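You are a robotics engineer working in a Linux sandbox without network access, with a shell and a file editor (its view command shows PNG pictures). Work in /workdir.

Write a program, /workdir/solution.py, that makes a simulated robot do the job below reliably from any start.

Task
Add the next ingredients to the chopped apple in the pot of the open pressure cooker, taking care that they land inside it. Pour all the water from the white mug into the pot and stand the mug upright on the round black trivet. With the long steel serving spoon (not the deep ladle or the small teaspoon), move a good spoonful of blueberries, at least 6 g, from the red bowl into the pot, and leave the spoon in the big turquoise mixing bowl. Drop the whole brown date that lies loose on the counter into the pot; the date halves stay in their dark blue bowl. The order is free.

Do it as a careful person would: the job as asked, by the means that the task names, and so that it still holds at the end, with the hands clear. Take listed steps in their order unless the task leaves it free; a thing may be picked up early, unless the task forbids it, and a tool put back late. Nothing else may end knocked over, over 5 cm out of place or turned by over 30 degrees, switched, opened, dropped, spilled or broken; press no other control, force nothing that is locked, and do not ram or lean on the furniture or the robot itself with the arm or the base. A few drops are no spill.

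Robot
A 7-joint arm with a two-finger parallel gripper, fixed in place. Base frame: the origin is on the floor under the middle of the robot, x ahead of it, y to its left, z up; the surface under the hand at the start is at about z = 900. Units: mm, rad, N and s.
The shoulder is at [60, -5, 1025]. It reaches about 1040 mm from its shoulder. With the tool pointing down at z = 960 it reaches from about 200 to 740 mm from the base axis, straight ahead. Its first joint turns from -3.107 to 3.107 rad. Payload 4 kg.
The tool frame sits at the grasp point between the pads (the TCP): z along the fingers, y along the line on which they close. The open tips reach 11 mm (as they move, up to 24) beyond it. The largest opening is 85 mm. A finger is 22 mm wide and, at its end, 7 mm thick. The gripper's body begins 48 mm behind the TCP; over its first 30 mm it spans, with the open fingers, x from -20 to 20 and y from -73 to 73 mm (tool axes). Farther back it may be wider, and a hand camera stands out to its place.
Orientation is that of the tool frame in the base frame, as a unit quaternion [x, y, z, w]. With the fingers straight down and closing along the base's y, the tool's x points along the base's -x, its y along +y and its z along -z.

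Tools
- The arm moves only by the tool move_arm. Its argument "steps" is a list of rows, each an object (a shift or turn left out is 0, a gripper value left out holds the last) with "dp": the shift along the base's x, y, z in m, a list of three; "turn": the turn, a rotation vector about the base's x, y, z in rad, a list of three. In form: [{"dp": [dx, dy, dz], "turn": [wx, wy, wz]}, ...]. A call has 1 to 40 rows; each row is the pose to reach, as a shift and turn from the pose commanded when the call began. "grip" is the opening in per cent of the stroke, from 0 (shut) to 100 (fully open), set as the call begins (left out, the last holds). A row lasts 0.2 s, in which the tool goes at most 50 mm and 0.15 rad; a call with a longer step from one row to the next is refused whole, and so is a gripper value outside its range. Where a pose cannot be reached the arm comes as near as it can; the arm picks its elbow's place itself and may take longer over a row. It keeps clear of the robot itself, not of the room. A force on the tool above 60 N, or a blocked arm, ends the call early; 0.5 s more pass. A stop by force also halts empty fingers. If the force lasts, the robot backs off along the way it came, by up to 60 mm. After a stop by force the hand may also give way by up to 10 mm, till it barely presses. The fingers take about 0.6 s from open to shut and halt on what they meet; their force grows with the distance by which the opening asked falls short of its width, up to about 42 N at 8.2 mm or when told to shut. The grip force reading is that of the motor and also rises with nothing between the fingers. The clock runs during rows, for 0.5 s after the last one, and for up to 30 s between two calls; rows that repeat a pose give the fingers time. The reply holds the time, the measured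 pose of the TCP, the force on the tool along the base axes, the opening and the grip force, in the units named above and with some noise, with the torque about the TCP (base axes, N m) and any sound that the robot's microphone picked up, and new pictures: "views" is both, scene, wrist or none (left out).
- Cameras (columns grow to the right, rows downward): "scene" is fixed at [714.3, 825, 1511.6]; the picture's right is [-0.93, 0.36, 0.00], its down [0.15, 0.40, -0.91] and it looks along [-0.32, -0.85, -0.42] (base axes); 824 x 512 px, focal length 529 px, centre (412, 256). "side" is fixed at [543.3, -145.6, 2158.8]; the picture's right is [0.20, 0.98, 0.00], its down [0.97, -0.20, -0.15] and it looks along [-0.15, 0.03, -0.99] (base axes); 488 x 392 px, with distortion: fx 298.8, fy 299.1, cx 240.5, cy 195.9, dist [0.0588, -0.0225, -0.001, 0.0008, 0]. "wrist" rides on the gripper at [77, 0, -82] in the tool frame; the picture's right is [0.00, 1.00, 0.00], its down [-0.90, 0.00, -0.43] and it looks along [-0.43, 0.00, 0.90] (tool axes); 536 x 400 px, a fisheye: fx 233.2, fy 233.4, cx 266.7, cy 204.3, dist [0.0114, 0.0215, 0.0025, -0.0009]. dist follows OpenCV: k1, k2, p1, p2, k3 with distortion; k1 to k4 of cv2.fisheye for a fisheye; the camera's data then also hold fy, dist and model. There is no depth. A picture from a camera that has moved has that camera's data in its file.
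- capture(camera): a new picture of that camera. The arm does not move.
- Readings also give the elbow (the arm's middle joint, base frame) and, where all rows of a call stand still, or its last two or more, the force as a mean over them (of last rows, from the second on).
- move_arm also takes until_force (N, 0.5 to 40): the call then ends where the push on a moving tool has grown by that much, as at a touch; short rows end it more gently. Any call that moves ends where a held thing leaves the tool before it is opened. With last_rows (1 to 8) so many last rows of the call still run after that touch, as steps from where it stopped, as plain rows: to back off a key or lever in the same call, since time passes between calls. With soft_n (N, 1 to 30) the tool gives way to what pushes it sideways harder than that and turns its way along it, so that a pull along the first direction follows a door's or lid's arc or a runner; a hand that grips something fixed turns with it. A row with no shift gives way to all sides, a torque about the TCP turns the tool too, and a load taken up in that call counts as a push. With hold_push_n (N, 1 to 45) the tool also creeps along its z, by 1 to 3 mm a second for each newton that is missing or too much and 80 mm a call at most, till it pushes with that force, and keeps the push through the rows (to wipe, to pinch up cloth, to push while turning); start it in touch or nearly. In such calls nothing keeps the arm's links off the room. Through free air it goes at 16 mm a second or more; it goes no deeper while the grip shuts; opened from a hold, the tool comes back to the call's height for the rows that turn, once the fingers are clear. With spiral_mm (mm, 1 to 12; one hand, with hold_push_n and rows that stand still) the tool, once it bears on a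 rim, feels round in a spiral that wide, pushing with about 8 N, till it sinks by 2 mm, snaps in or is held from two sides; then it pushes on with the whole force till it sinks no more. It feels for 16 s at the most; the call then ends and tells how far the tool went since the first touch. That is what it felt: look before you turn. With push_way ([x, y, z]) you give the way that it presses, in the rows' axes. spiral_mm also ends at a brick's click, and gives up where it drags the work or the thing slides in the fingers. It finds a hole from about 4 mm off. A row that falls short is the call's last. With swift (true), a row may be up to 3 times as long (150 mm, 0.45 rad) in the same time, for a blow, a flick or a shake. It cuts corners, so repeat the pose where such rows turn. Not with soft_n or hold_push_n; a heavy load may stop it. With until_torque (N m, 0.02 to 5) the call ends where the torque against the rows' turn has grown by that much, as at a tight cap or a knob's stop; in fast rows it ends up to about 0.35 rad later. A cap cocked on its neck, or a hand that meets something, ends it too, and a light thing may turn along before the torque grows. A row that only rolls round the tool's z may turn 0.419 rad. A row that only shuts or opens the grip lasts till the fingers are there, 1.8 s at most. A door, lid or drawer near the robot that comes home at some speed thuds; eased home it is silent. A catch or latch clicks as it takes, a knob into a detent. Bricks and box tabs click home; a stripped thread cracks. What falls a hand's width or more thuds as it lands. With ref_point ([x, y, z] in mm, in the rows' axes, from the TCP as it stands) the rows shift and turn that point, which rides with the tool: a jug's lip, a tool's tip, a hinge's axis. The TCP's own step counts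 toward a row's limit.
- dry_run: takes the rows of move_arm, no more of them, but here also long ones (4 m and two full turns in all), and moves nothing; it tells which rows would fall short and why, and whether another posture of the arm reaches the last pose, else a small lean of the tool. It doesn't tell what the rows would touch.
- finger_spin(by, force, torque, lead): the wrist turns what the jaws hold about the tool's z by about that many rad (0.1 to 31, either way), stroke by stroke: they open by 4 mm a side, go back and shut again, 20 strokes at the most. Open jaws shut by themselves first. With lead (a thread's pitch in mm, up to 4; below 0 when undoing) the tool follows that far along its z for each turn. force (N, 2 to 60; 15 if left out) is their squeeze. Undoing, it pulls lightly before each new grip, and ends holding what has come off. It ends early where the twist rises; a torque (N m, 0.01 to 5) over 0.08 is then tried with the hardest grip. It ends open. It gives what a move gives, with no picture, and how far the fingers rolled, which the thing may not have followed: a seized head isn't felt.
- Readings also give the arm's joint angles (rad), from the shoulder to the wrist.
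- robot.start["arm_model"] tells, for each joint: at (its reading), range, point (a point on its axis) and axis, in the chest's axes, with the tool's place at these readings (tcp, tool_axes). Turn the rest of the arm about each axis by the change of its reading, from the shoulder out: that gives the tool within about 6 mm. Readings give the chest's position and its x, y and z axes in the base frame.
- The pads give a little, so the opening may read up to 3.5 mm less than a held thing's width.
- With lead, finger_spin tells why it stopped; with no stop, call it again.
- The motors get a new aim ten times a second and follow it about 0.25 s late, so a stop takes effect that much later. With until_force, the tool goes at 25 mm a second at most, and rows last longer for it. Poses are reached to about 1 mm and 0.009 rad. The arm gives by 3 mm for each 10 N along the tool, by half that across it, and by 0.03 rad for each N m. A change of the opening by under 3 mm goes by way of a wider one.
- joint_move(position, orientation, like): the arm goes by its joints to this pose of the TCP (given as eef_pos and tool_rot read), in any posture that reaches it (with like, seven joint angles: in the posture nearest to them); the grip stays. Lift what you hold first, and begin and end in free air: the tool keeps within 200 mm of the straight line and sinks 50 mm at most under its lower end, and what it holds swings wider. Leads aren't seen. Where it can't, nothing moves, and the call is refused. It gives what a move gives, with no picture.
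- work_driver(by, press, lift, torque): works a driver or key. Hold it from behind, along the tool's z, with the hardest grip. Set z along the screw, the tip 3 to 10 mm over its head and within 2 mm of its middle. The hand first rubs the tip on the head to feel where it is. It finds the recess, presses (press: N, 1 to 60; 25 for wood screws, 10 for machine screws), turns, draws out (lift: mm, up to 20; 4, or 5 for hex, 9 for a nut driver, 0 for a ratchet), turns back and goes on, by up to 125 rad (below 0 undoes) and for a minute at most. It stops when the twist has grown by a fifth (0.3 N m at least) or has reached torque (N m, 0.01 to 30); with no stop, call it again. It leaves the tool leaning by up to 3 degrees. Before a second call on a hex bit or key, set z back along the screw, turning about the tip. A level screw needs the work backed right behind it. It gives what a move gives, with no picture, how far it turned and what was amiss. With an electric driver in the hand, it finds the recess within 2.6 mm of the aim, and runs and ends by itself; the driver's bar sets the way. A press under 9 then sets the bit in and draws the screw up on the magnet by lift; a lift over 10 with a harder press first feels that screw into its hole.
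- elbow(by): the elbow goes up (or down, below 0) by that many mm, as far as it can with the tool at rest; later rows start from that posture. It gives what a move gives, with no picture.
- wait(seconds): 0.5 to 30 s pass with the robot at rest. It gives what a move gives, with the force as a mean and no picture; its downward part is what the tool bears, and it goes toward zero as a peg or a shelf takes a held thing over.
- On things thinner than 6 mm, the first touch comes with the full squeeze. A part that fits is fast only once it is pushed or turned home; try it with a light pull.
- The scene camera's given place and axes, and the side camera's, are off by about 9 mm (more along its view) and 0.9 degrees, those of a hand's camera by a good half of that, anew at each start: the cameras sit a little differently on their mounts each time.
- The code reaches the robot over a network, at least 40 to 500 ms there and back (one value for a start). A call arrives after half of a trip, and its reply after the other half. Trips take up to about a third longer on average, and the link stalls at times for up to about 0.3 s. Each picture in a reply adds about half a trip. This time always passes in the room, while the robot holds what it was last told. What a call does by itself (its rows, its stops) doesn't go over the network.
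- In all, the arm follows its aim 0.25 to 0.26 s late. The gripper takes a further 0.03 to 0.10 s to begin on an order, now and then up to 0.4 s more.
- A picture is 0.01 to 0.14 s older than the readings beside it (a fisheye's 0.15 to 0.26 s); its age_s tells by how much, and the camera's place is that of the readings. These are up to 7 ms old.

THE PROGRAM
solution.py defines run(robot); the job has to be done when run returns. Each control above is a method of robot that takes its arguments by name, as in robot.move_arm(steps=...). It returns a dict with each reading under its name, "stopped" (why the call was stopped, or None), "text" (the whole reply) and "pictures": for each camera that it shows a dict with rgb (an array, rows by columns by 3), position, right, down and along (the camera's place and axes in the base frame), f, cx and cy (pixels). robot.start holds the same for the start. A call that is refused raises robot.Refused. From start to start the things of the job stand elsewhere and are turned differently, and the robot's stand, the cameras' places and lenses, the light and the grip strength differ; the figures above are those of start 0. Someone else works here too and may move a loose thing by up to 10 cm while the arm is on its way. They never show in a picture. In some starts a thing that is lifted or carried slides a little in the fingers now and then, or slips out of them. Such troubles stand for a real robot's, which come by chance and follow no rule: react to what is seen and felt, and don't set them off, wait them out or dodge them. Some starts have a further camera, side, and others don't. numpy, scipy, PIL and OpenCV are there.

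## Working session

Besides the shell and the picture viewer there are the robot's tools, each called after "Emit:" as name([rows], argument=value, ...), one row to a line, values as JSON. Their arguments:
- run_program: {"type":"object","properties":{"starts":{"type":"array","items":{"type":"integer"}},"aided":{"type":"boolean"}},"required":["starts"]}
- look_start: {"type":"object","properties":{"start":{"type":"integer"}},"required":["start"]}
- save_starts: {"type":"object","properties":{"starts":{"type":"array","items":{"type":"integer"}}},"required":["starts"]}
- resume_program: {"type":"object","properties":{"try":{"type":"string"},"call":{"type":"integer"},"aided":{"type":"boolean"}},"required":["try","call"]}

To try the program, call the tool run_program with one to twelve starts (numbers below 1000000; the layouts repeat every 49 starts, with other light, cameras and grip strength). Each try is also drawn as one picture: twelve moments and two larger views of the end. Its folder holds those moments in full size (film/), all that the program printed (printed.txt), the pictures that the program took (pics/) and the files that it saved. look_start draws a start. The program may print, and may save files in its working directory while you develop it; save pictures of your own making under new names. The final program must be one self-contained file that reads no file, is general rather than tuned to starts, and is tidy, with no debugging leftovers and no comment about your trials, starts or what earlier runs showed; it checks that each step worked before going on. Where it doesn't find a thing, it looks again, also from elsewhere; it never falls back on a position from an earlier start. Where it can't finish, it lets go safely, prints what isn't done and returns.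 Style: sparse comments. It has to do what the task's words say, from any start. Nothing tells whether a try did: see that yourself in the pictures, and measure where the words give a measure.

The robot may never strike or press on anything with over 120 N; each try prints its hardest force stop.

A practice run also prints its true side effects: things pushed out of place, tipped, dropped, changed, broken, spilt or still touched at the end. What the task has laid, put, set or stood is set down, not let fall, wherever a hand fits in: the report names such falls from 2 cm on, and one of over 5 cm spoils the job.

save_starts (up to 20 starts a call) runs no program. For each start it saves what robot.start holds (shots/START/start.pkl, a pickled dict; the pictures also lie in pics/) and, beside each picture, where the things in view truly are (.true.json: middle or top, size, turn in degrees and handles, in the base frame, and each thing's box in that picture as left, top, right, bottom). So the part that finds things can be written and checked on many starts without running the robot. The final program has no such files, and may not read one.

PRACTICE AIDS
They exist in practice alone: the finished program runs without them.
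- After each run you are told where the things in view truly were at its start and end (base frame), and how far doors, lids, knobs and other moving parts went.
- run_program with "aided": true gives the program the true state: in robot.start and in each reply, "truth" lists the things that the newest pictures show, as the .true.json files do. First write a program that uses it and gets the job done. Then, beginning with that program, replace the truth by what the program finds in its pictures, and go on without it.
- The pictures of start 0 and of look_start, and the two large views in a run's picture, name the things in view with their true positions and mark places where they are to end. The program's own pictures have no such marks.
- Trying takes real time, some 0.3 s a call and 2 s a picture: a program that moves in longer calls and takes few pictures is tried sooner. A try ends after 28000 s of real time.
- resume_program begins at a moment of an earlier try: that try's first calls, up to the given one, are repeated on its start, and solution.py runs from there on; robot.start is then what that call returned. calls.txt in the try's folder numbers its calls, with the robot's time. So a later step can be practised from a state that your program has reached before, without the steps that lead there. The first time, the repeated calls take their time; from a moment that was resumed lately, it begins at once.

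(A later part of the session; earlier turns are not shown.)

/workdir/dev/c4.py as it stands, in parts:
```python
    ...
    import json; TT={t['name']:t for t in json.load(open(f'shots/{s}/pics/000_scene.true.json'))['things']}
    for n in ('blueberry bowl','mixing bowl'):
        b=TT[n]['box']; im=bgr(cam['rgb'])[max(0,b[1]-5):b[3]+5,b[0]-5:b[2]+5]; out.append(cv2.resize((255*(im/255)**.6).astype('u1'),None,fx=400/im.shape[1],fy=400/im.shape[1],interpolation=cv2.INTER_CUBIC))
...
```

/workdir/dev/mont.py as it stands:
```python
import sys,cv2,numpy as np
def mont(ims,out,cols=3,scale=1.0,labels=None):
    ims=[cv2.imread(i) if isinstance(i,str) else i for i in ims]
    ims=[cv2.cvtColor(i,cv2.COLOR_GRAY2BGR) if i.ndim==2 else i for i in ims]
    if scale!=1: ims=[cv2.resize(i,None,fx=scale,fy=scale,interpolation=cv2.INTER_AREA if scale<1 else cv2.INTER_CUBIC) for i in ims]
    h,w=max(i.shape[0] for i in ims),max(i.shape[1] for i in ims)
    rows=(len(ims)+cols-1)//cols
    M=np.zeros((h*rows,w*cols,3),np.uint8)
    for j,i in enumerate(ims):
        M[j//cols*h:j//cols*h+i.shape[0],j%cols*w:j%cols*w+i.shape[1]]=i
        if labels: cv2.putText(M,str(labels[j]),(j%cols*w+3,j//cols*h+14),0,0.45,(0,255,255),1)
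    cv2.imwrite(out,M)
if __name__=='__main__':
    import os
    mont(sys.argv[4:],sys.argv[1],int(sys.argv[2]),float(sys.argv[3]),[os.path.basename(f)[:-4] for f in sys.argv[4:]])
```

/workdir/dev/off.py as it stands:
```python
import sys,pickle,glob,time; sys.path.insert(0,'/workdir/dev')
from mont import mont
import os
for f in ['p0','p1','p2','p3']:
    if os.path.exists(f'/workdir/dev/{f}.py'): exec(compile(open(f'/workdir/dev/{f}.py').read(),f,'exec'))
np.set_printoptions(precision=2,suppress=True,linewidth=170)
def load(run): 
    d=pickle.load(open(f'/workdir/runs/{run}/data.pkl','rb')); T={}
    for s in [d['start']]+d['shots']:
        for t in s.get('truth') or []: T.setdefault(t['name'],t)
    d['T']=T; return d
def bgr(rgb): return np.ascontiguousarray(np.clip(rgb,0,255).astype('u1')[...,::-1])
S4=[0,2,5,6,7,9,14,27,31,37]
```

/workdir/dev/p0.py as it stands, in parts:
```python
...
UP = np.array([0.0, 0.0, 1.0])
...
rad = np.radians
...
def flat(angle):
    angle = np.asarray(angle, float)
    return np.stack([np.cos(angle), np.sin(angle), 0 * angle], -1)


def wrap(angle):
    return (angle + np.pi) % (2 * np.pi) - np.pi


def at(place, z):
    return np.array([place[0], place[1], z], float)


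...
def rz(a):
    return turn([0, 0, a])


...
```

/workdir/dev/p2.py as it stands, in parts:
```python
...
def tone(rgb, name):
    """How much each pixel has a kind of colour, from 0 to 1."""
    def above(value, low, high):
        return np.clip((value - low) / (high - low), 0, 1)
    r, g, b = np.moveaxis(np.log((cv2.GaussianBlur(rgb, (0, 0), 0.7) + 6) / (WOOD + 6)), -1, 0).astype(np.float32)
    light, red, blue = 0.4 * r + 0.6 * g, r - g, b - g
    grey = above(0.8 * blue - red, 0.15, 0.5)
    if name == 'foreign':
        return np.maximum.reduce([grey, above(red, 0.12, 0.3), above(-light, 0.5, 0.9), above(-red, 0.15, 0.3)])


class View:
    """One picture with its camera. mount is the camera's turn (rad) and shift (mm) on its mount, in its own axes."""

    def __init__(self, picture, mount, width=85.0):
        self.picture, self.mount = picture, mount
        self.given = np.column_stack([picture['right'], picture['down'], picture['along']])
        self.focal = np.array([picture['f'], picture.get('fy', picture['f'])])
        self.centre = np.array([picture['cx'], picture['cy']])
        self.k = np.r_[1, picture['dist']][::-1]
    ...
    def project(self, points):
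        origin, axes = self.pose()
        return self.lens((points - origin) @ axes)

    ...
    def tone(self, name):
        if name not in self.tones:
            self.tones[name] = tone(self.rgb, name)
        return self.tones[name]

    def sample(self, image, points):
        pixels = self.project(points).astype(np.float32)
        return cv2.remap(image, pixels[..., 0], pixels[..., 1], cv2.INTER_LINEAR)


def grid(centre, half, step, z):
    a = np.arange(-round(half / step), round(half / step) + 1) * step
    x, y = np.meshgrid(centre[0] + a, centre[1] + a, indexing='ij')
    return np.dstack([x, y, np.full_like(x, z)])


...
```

View /workdir/v/a.png

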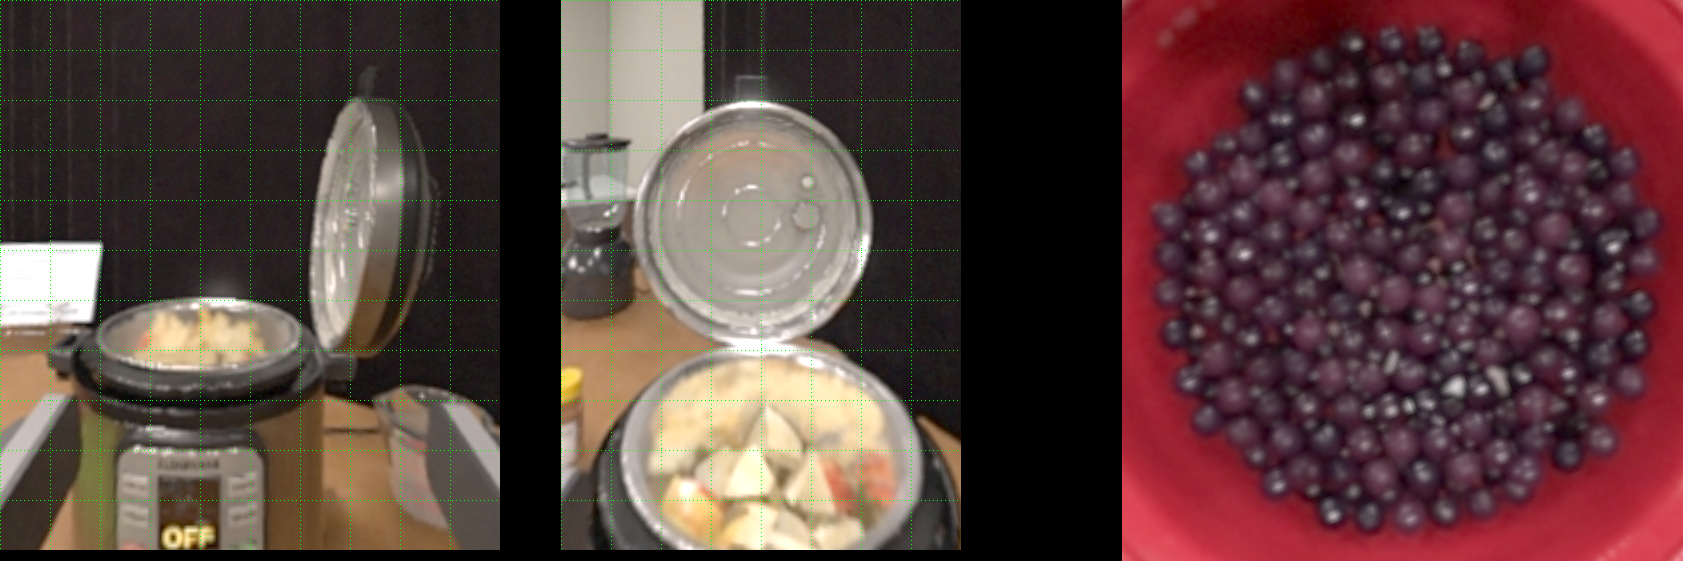

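View /workdir/v/b.png

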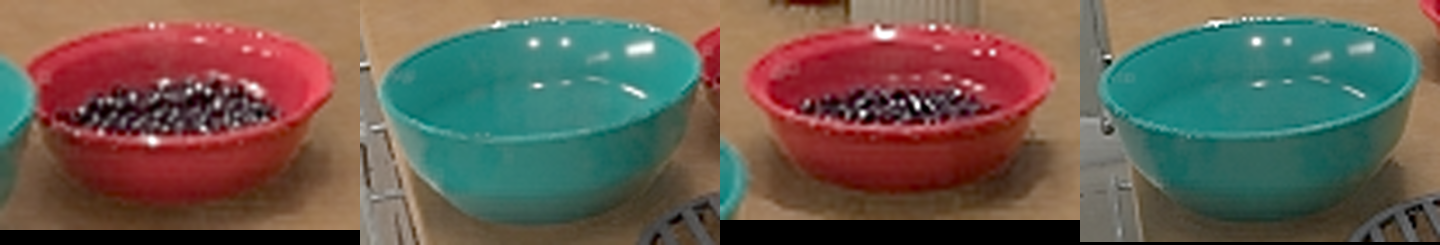

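```bash
cd /workdir
python3 - <<'E'
s=open('/workdir/dev/p2.py').read()
a=s.index("    grey = above("); b=s.index("class View:")
s=s[:a]+'''    grey = above(0.8 * blue - red, 0.18, 0.48)
    plain = grey * above(red, -1.1, -0.7) * above(blue, -0.15, 0.1)
    dark = above(-light, 0.45, 0.95)
    return {
        'foreign': lambda: np.maximum.reduce([grey, above(red, 0.12, 0.32), dark, above(-red, 0.15, 0.3), above(-blue, 0.25, 0.5)]),
        'white': lambda: plain * above(light, -0.35, 0.25),
        'bright': lambda: plain * above(light, 0.0, 0.8),
        'steel': lambda: np.maximum(plain, above(-light, 0.7, 1.1) * above(-red, -0.15, 0.0)),
        'iron': lambda: plain * above(-light, -0.25, 0.1),
        'black': lambda: above(-light, 0.2, 0.9) * above(-red, -0.2, 0.0),
        'red': lambda: above(red, 0.5, 1.0),
        'teal': lambda: above(-red, 0.8, 1.3) * above(blue, -0.2, 0.05),
        'brown': lambda: above(red, 0.08, 0.3) * above(-red, -1.2, -0.8) * above(-light, 0.05, 0.35),
        'apple': lambda: above(-blue, -0.2, -0.05) * above(light, -0.3, 0.1) * above(-red, 0.05, 0.2),
    }[name]().astype(np.float32)


'''+s[b:]
open('/workdir/dev/p2.py','w').write(s)
E
cat > dev/c5.py <<'E'
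exec(open('/workdir/dev/off.py').read())
M=pickle.load(open('dev/mounts.pkl','rb')); ims=[]
for s,i in ((5,3),(14,3),(27,2),(6,4)):
    d=load(f'004_start{s}'); v=View(d['shots'][i],M[s])
    ims+=[bgr(v.rgb)[:330],bgr(255*np.dstack([v.tone('brown'),v.tone('white'),v.tone('iron')]))[:330],bgr(255*np.dstack([v.tone('foreign'),v.tone('steel'),v.tone('apple')]))[:330]]
mont(ims,'v/a.png',3,.9)
E
python3 dev/c5.py
```

```text
(no output)
```

View /workdir/v/a.png

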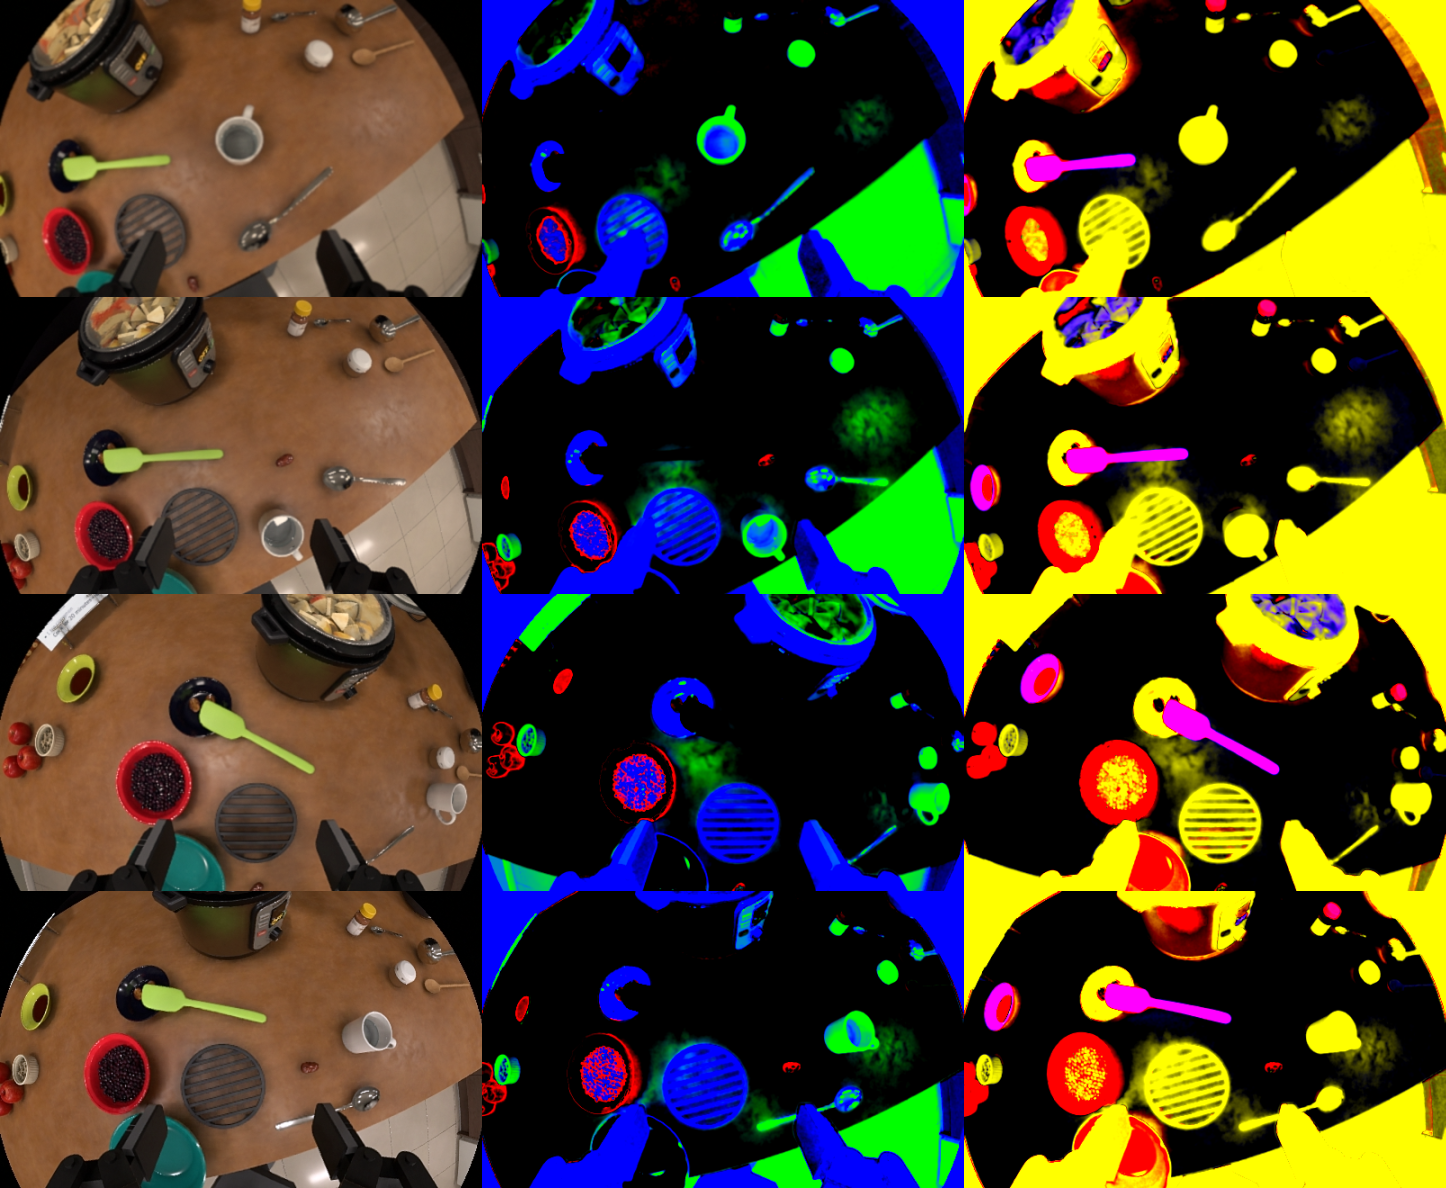

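```bash
cd /workdir; python3 - <<'E'
s=open('/workdir/dev/p2.py').read()
s=s.replace("""        'brown': lambda: above(red, 0.08, 0.3) * above(-red, -1.2, -0.8) * above(-light, 0.05, 0.35),""","""        'brown': lambda: above(red, -0.08, 0.15) * above(-red, -1.3, -1.0) * above(red - light, 0.15, 0.75),""")
s=s.replace("""        'bright': lambda: plain * above(light, 0.0, 0.8),\n""","")
open('/workdir/dev/p2.py','w').write(s)
E
cat > dev/p3.py <<'E'


# ---------------------------------------------------------------- the things: sizes in mm, heights above the counter

MUG_RADIUS, MUG_HEIGHT, TRIVET_HEIGHT, POT_HEIGHT, SPOON_TIP = 39.0, 95.0, 18.0, 225.0, 134.0


def spoon_half_width(s):
    handle = np.interp(s, [-134, -129, -100, -37, 35, 48, 56], [3, 8.5, 9, 6.5, 4, 5, 10], 0, 0)
    bowl = 28.5 * np.sqrt(np.clip(1 - ((s - 89) / np.where(s < 89, 37.5, 45)) ** 2, 0, 1))
    return np.maximum(handle, bowl)


def spoon_height(s):
    return np.interp(s, [-134, -100, -70, 0, 35, 55], [1, 2, 5, 16.5, 21, 19.5])


def outline(x, y, z):
    """Points of a closed, counter-clockwise outline and their outward normals."""
    points = np.column_stack(np.broadcast_arrays(x, y, z)).astype(float)
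    along = np.roll(points, -1, 0) - np.roll(points, 1, 0)
    normals = np.cross(along, UP)
    return points, normals / np.linalg.norm(normals, axis=1, keepdims=True)


def oval(a, b, z, n=72):
    t = np.arange(n) * 2 * np.pi / n
    return outline(a * np.cos(t), b * np.sin(t), z)


def spoon_outline():
    s = np.r_[-134, -132, np.arange(-128, 50, 6), 89 + np.cos(np.linspace(2.7, 0.1, 22)) * np.linspace(37.5, 45, 22)]
    w, z = spoon_half_width(s), spoon_height(s)
    return outline(np.r_[s, s[::-1]], np.r_[-w, w[::-1]], np.r_[z, z[::-1]])


def ring(inner, outer, stretch=1.0):
    return lambda x, y: (np.hypot(x / stretch, y) >= inner) & (np.hypot(x / stretch, y) <= outer)


def spoon_part(first, last):
    return lambda x, y: (np.abs(y) < spoon_half_width(x)) & (x >= first) & (x <= last)


def spoon_border(x, y):
    def within(margin):
        return (np.abs(y) < spoon_half_width(x * SPOON_TIP / (SPOON_TIP + margin)) + margin) & (np.abs(x) < SPOON_TIP + margin)
    return within(14) & ~within(4)


# height and size of the top, turns to try, (colour, weight, area) of its look, colour inside its edge, that edge, least score
Shape = namedtuple('Shape', 'z size turns areas edge_tone edge least')
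SHAPES = {
    'mug': Shape(MUG_HEIGHT, 52, [0], [('white', 1, ring(32, 39)), ('steel', 0.3, ring(0, 25)), ('white', -0.3, ring(0, 20)),
                                       ('white', -0.8, ring(42, 50))], 'white', oval(39.3, 39.3, MUG_HEIGHT), 0.45),
    'date': Shape(10, 38, rad(np.arange(0, 180, 15)), [('brown', 1, ring(0, 11.5, 1.75)), ('brown', -0.7, ring(15, 21, 1.6)),
                                                       ('foreign', -0.5, ring(15, 21, 1.6))], 'brown', oval(21.5, 12.3, 10, 36), 0.3),
    'spoon': Shape(14, 150, rad(np.arange(0, 360, 4)), [('steel', 0.55, spoon_part(-134, 50)), ('steel', 0.45, spoon_part(50, 134)),
                                                        ('foreign', -1, spoon_border)], 'steel', spoon_outline(), 0.45),
    'trivet': Shape(15, 106, [0], [('iron', 0.8, ring(82, 90)), ('iron', 0.3, ring(0, 80)), ('iron', -1, ring(94, 104))],
                    'iron', oval(89.5, 89.5, 15), 0.45),
    'red bowl': Shape(54, 100, [0], [('red', 1, ring(72, 86)), ('red', -0.5, ring(0, 30)), ('red', -0.7, ring(90, 99))],
                      'red', oval(87, 87, 54), 0.5),
    'mixing bowl': Shape(85, 120, [0], [('teal', 1, ring(70, 104)), ('teal', -0.7, ring(108, 118))], 'teal', oval(105, 105, 85), 0.5),
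    'pot': Shape(POT_HEIGHT, 118, [0], [('black', 1, ring(102, 116)), ('black', -0.7, ring(0, 98)), ('apple', 0.5, ring(0, 85))],
                 'steel', oval(89, 89, POT_HEIGHT), 0.4),
}
Place = namedtuple('Place', 'p yaw score')


def tone_maps(views, names, points):
    """Colours at the points, averaged over the views that show them, steep views counting most."""
    total, weight = 0, 0
    for v in views:
        ray = v.pose()[0] - points
        layers = v.sample(np.dstack([v.open] + [v.tone(n) for n in names]), points)
        w = (layers[..., :1] > 0.99) * (ray[..., 2:] ** 2 / (ray ** 2).sum(-1, keepdims=True)) ** 2
        total, weight = total + w * layers[..., 1:], weight + w
    return (total / (weight + 1e-6)).astype(np.float32), weight[..., 0]


def search(views, name, table, centre, reach):
    """The best match of a thing's look within reach of the centre, or None."""
    shape = SHAPES[name]
    step = 3.0 if reach > 300 else 2.0
    points = grid(centre, reach + shape.size, step, table + shape.z)
    names = sorted({area[0] for area in shape.areas})
    maps = tone_maps(views, names, points)[0]
    local = grid([0, 0], shape.size, step, 0)
    n = len(local) // 2
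    points = points[n:-n, n:-n]
    far = np.hypot(points[..., 0] - centre[0], points[..., 1] - centre[1]) > reach
    best = Place(None, 0, -1)
    for yaw in shape.turns:
        x, y, _ = np.moveaxis(local @ rz(yaw), -1, 0)
        pattern = np.zeros(x.shape + (len(names),), np.float32)
        for colour, weight, area in shape.areas:
            pattern[..., names.index(colour)] += weight * area(x, y) / area(x, y).sum()
        score = cv2.matchTemplate(maps.reshape(maps.shape[:2] + (-1,)), pattern, cv2.TM_CCORR) - far
        if score.max() > best.score:
            best = Place(at(points[np.unravel_index(score.argmax(), score.shape)], table), yaw, float(score.max()))
    return best if best.score >= shape.least else None


def edge_score(view, colour, points, normals, blur):
    """How much stronger a colour is just inside an outline than just outside it."""
    pixels = view.project(points)
    across = view.project(points + normals) - pixels
    across *= blur / (np.linalg.norm(across, axis=1, keepdims=True) + 1e-9)

    def read(image, where):
        return ndimage.map_coordinates(image, where.T[::-1], order=1)
    seen = read(view.open, pixels)
    step = read(view.tone(colour), pixels - across) - read(view.tone(colour), pixels + across)
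    return (step * seen).sum() / max(seen.sum(), 0.4 * len(seen))


def climb(score, steps, blurs=(4.0, 1.8)):
    x = np.zeros(len(steps))
    for blur in blurs:
        simplex = x + np.vstack([np.zeros(len(x)), np.diag(steps) * blur / 4])
        result = minimize(lambda x: -score(x, blur), x, method='Nelder-Mead',
                          options={'initial_simplex': simplex, 'xatol': 0.02, 'fatol': 1e-4, 'maxfev': 300})
        x = result.x
    return x, -result.fun


def refine(view, name, place):
    """Move a thing's outline onto its edge in the picture."""
    shape = SHAPES[name]
    points, normals = shape.edge
    turning = len(shape.turns) > 1

    def pose(x):
        return place.p + at(x, 0), place.yaw + (x[2] / shape.size if turning else 0)

    def score(x, blur):
        p, yaw = pose(x)
        R = rz(yaw)
        return edge_score(view, shape.edge_tone, p + points @ R.T, normals @ R.T, blur)
    x, best = climb(score, [3.0] * (2 + turning))
    return Place(*pose(x), best)


def best_bearing(views, colour, place, inside, outside):
    """The turn about a place that brings the inside points onto a colour and the outside points off it."""
    yaws = rad(np.arange(0, 360, 2))
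    turns = Rotation.from_rotvec(np.outer(yaws, UP)).as_matrix()
    score = 0
    for sign, points in ((1, inside), (-1, outside)):
        maps, weight = tone_maps(views, [colour], place.p + np.einsum('aij,nj->ani', turns, points))
        seen = weight > 0
        score = score + sign * (maps[..., 0] * seen).sum(1) / np.maximum(seen.sum(1), 0.3 * len(points))
    score = ndimage.uniform_filter1d(score, 3, mode='wrap')
    return place._replace(yaw=yaws[score.argmax()]), float(score.max())


def mug_handle(views, mug):
    x, z = np.array([46, 52, 58, 64, 69, 72]), np.array([84, 85, 84, 79, 70, 58])

    def strips(*offsets):
        return np.vstack([np.column_stack([x, 0 * x + y, z]) for y in offsets])
    return best_bearing(views, 'white', mug, strips(-4, 0, 4), strips(-14, -11, 11, 14))


def cooker_lid(views, pot):
    def disc(*radii):
        y, z, _ = np.vstack([oval(r, r, 0, 36)[0] for r in radii]).T
        return np.column_stack([140 + 0.17 * z, y, 328 + z])
    return best_bearing(views, 'white', pot, disc(40, 80, 100, 112), disc(132, 145))
E
sed -i '1i from collections import namedtuple\n' dev/p0.py
cat > dev/c6.py <<'E'
exec(open('/workdir/dev/off.py').read())
M=pickle.load(open('dev/mounts.pkl','rb'))
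spec={'mug':('mug','mug'),'spoon':('spoon','serving spoon'),'date':('date','date'),'trivet':('trivet','trivet'),'mixing bowl':('mix','mixing bowl'),'red bowl':('red','blueberry bowl'),'pot':('pot','inner pot')}
for k in SHAPES: SHAPES[k]=SHAPES[k]._replace(least=0)
R={k:[] for k in spec}
for s in S4:
    d=load(f'004_start{s}'); V=[View(p,M[s]) for p in d['shots'] if p['tag']=='survey']
    for n,(tag,tn) in spec.items():
        if len(sys.argv)>1 and n not in sys.argv[1:]: continue
        t=d['T'][tn]; c=at(t['centre'],900)-(19*flat(rad(t['yaw'])) if n=='mug' else 0)
        t0=time.time(); a=search(V,n,900,[60,0],900); t1=time.time()-t0
        v=View([p for p in d['shots'] if p['tag']==tag][0],M[s])
        b=search([v],n,900,c,130); r=refine(v,n,b); q=0
        if n=='mug': r,q=mug_handle([v],r)
        if n=='pot': r,q=cooker_lid([v],r)
        e=lambda pl:((pl.p-c)@rz(rad(t['yaw'])))[:2]
        dy=np.degrees(wrap((r.yaw-rad(t['yaw']))*(2 if n=='date' else 1)))/(2 if n=='date' else 1) if n in('mug','pot','date','spoon') else 0
        R[n].append([*e(a),a.score,*e(b),b.score,*e(r),dy,r.score,q,t1])
for n in R:
    if R[n]:
        A=np.array(R[n]); print(n,'  (survey dx dy score | close dx dy score | fine dx dy dyaw score | q, t)'); print(' mean',A.mean(0)); print(' min ',A.min(0)); print(' max ',A.max(0))
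E
time python3 dev/c6.py
```

```text
mug   (survey dx dy score | close dx dy score | fine dx dy dyaw score | q, t)
 mean [-0.19 -0.09  0.78  0.75 -0.18  1.11  0.8   0.17  0.1   0.66  0.95  1.29]
 min  [-1.95 -3.25  0.68 -1.58 -2.34  1.05 -0.21 -0.82 -2.    0.49  0.87  1.07]
 max  [1.72 4.08 0.89 2.   2.34 1.14 1.8  1.73 1.   0.82 0.99 1.87]
spoon   (survey dx dy score | close dx dy score | fine dx dy dyaw score | q, t)
 mean [ 1.67  0.35  0.76  1.64 -0.13  0.75  0.7  -0.35  0.1   0.67  0.    8.14]
 min  [-0.95 -1.05  0.69 -5.99 -0.82  0.62 -0.76 -1.13 -0.57  0.52  0.    6.73]
 max  [3.16 2.95 0.85 7.21 0.35 0.88 2.47 0.59 0.68 0.81 0.   9.59]
date   (survey dx dy score | close dx dy score | fine dx dy dyaw score | q, t)
 mean [1.18 0.18 0.63 1.21 0.23 0.76 0.83 0.3  0.09 0.81 0.   1.62]
 min  [-2.   -1.56  0.52 -0.14 -1.15  0.67 -0.14 -0.6  -3.92  0.72  0.    1.22]
 max  [4.23 1.96 0.72 2.82 2.   0.84 1.89 1.06 7.02 0.89 0.   2.2 ]
trivet   (survey dx dy score | close dx dy score | fine dx dy dyaw score | q, t)
 mean [-0.71  0.03  0.88 -0.6   0.    0.89 -0.45 -0.13  0.    0.77  0.    1.04]
 min  [-2.12 -1.    0.84 -2.    0.    0.86 -1.32 -1.19  0.    0.65  0.    0.86]
 max  [0.   1.   0.9  0.   0.   0.93 0.59 0.65 0.   0.88 0.   1.37]
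mixing bowl   (survey dx dy score | close dx dy score | fine dx dy dyaw score | q, t)
 mean [-0.7   1.24  0.8   0.2  -0.    0.99  0.36  0.11  0.    0.91  0.    1.25]
 min  [-2.   -1.    0.64  0.   -0.    0.98 -0.21 -0.52  0.    0.89  0.    0.99]
 max  [2.   2.   0.98 2.   0.   0.99 1.11 0.6  0.   0.95 0.   1.7 ]
red bowl   (survey dx dy score | close dx dy score | fine dx dy dyaw score | q, t)
 mean [ 0.45 -0.33  0.84  0.2  -0.2   0.94  0.46 -0.11  0.    0.72  0.    1.29]
 min  [-1.   -2.    0.81 -0.   -2.    0.92 -0.32 -1.75  0.    0.67  0.    0.98]
 max  [2.05 1.   0.89 2.   0.   0.95 1.86 1.23 0.   0.79 0.   1.58]
pot   (survey dx dy score | close dx dy score | fine dx dy dyaw score | q, t)
 mean [ -3.63  -4.79   0.55  -4.16  -4.41   0.62 -37.54 -14.95  -2.1    0.11   0.3    1.71]
 min  [-22.88 -13.29   0.33  -5.45  -5.03   0.59 -63.7  -47.48  -8.     0.07   0.26   1.23]
 max  [  2.1   -0.69   0.7   -3.27  -3.2    0.67 -30.47  -2.49  11.     0.13   0.34   2.35]
real	3m5.596s
user	2m27.574s
sys	0m3.858s
```

```bash
cd /workdir; ls . dev runs; cat dev/p0.py dev/p1.py
```

```text
.:
dev
pics
runs
shots
solution.py
start0
v

dev:
acc.pkl
base.py
c1.py
c2.py
c3.py
c4.py
c5.py
c6.py
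dbg.py
g.py
m5.pkl
mont.py
mounts.pkl
off.py
p0.py
p1.py
p2.py
p3.py
s2.py
summ.py
t1.py
t2.py
t3.py

runs:
003_start0
004_start0
004_start14
004_start2
004_start27
004_start31
004_start37
004_start5
004_start6
004_start7
004_start9
005_start10
from collections import namedtuple

import cv2
import numpy as np
from scipy import ndimage
from scipy.optimize import least_squares, minimize
from scipy.spatial.transform import Rotation

UP = np.array([0.0, 0.0, 1.0])
DOWN = np.diag([1.0, -1.0, -1.0])
rad = np.radians


# ---------------------------------------------------------------- geometry

def flat(angle):
    angle = np.asarray(angle, float)
    return np.stack([np.cos(angle), np.sin(angle), 0 * angle], -1)


def wrap(angle):
    return (angle + np.pi) % (2 * np.pi) - np.pi


def at(place, z):
    return np.array([place[0], place[1], z], float)


def gap(a, b):
    return float(np.hypot(a[0] - b[0], a[1] - b[1]))


def bearing(a, b):
    return float(np.arctan2(b[1] - a[1], b[0] - a[0]))


def turn(vector):
    return Rotation.from_rotvec(vector).as_matrix()


def turn_of(matrix):
    return Rotation.from_matrix(matrix).as_rotvec()


def rx(a):
    return turn([a, 0, 0])


def ry(a):
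    return turn([0, a, 0])


def rz(a):
    return turn([0, 0, a])


def tool(heading, lean, bank=0.0):
    """Tool axes with the camera ahead and the fingers leaning from straight down toward the heading."""
    return rz(heading) @ rx(bank) @ ry(-lean) @ DOWN


def angles(R):
    heading, bank, pitch = Rotation.from_matrix(R @ DOWN).as_euler('ZXY')
    return heading, -pitch, bank


# ---------------------------------------------------------------- the hand

CAMERA_AT = np.array([77.0, 0.0, -82.0])
CAMERA_AXES = np.array([[0, -0.903, -0.43], [1, 0, 0], [0, -0.43, 0.903]])


def fingertip(width):
    """How far the fingertips reach beyond the TCP."""
    return np.sqrt(66.6 ** 2 - (min(width, 85) / 2 + 12.5) ** 2) * 0.47 - 6.7


def hand_boxes(width):
    """Pads, linkages, palm and what lies behind them, as (x0, x1, y0, y1, z0, z1) in the tool frame."""
    w, tip = width / 2, fingertip(width)
    return [(-11, 11, w, w + 8, tip - 38, tip), (-11, 11, -w - 8, -w, tip - 38, tip),
            (-19, 19, w, w + 31, -100, tip - 37), (-19, 19, -w - 31, -w, -100, tip - 37),
            (-20, 20, -64, 64, -100, -57), (-42, 42, -42, 42, -310, -100),
            (-58, -35, -20, 20, -123, -87), (60, 102, -22, 22, -116, -76), (38, 80, -46, 46, -168, -138)]


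def box_points(box, step):
    axes = [np.linspace(a, b, int((b - a) / step) + 2) for a, b in np.reshape(box, (3, 2))]
    points = np.stack(np.meshgrid(*axes, indexing='ij'), -1)
    shell = np.ones(points.shape[:3], bool)
    shell[1:-1, 1:-1, 1:-1] = False
    return points[shell]


# ---------------------------------------------------------------- arm

class Arm:
    def __init__(self, robot):
        self.robot = robot
        model, chest = robot.start['arm_model'], np.array(robot.start['chest position'])
        points = np.array(model['point']) + chest
        self.shoulder = at(points[0], points[1][2])
        self.links = np.linalg.norm(np.diff([points[1], points[3], points[5], model['tcp'] + chest], axis=0), axis=1)
        self.limits = np.array(model['range'])
        self.note(robot.start)

    def note(self, reply):
        self.reply = reply
        self.p = np.array(reply['eef_pos'], float)
        self.R = Rotation.from_quat(reply['tool_rot']).as_matrix()
        self.width = reply['width']
        return reply

    def azimuth(self, p):
        return bearing(self.shoulder, p)

    def posture(self, p, R):
        """Elbow-up joint angles for a pose, and their least margin to a limit."""
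        upper, fore, hand = self.links
        reach = p - hand * R[:, 2] - self.shoulder
        d = np.linalg.norm(reach)
        if not abs(upper - fore) + 1 < d < upper + fore - 8:
            return None, -1.0
        q4 = np.arccos((d * d - upper ** 2 - fore ** 2) / (2 * upper * fore))
        q1 = self.azimuth(p) + wrap(np.arctan2(reach[1], reach[0]) - self.azimuth(p))
        q2 = np.arccos(reach[2] / d) - np.arctan2(fore * np.sin(q4), upper + fore * np.cos(q4))
        wrist = (rz(q1) @ ry(q2 + q4)).T @ R @ rz(np.pi)
        q5, q6, q7 = Rotation.from_matrix(wrist).as_euler('ZYZ')
        q = np.array([q1, q2, 0, q4, -q5, q6, -q7])
        return q, float(np.minimum(q - self.limits[:, 0], self.limits[:, 1] - q).min())

    def jump(self, p, R):
        """Go by the joints, which also puts the elbow back up."""
        like = self.posture(p, R)[0]
        self.note(self.robot.joint_move(position=list(map(float, p)), like=like.tolist(),
                                        orientation=Rotation.from_matrix(R).as_quat().tolist()))

    def arc(self, p, R, start=None):
        """Poses on a way round the robot's base that does not wind the wrist through its stop."""
        def polar(p, R):
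            heading, lean, bank = angles(R)
            a = self.azimuth(p)
            return np.array([a, gap(self.shoulder, p), p[2], wrap(heading - a), lean, bank])
        a, b = polar(*(start or (self.p, self.R))), polar(p, R)
        n = int(max(abs(b - a) / [0.15, 100, 100, 0.3, 0.3, 0.3])) + 1
        return [(at(self.shoulder + r * flat(az), z), tool(az + heading, lean, bank))
                for az, r, z, heading, lean, bank in np.linspace(a, b, n + 1)[1:]]

    def rows(self, poses, origin):
        return [{'dp': ((p - origin[0]) / 1000).tolist(), 'turn': turn_of(R @ origin[1].T).tolist()} for p, R in poses]

    def move(self, poses, speed=220.0, spin=0.68, ramp=0.4, hold=0, **options):
        """Run through the poses at no more than speed (mm/s) and spin (rad/s); true if nothing stopped the arm."""
        poses = [(self.p, self.R)] + [(np.asarray(p, float), R) for p, R in poses]
        turns = [turn_of(b[1] @ a[1].T) for a, b in zip(poses, poses[1:])]
        spans = [max(np.linalg.norm(b[0] - a[0]) / speed, np.linalg.norm(w) / spin, 1e-4)
                 for a, b, w in zip(poses, poses[1:], turns)]
        clock = np.r_[0, np.cumsum(spans)]
        n = int(np.ceil((clock[-1] + ramp) / 0.2))
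        pace = np.minimum(1, np.minimum(np.arange(n) + 0.5, n - 0.5 - np.arange(n)) * 0.2 / max(ramp, 1e-6))
        way = []
        for t in np.cumsum(pace) / pace.sum() * clock[-1]:
            i = min(np.searchsorted(clock, t, 'right') - 1, len(spans) - 1)
            f = (t - clock[i]) / spans[i]
            way.append((poses[i][0] + f * (poses[i + 1][0] - poses[i][0]), turn(f * turns[i]) @ poses[i][1]))
        way += way[-1:] * hold
        origin = poses[0]
        for i in range(0, len(way), 40):
            reply = self.note(self.robot.move_arm(steps=self.rows(way[i:i + 40], origin), **options))
            if reply['stopped'] or 'out of reach' in reply['text']:
                return False
            origin = way[i:i + 40][-1]
        return True

    def go(self, p, R=None, **options):
        return self.move([(p, self.R if R is None else R)], **options)

    def grip(self, width):
        self.note(self.robot.move_arm(steps=[{'dp': [0, 0, 0]}], grip=float(np.clip(width / 85 * 100, 0, 100))))
        return self.width
```

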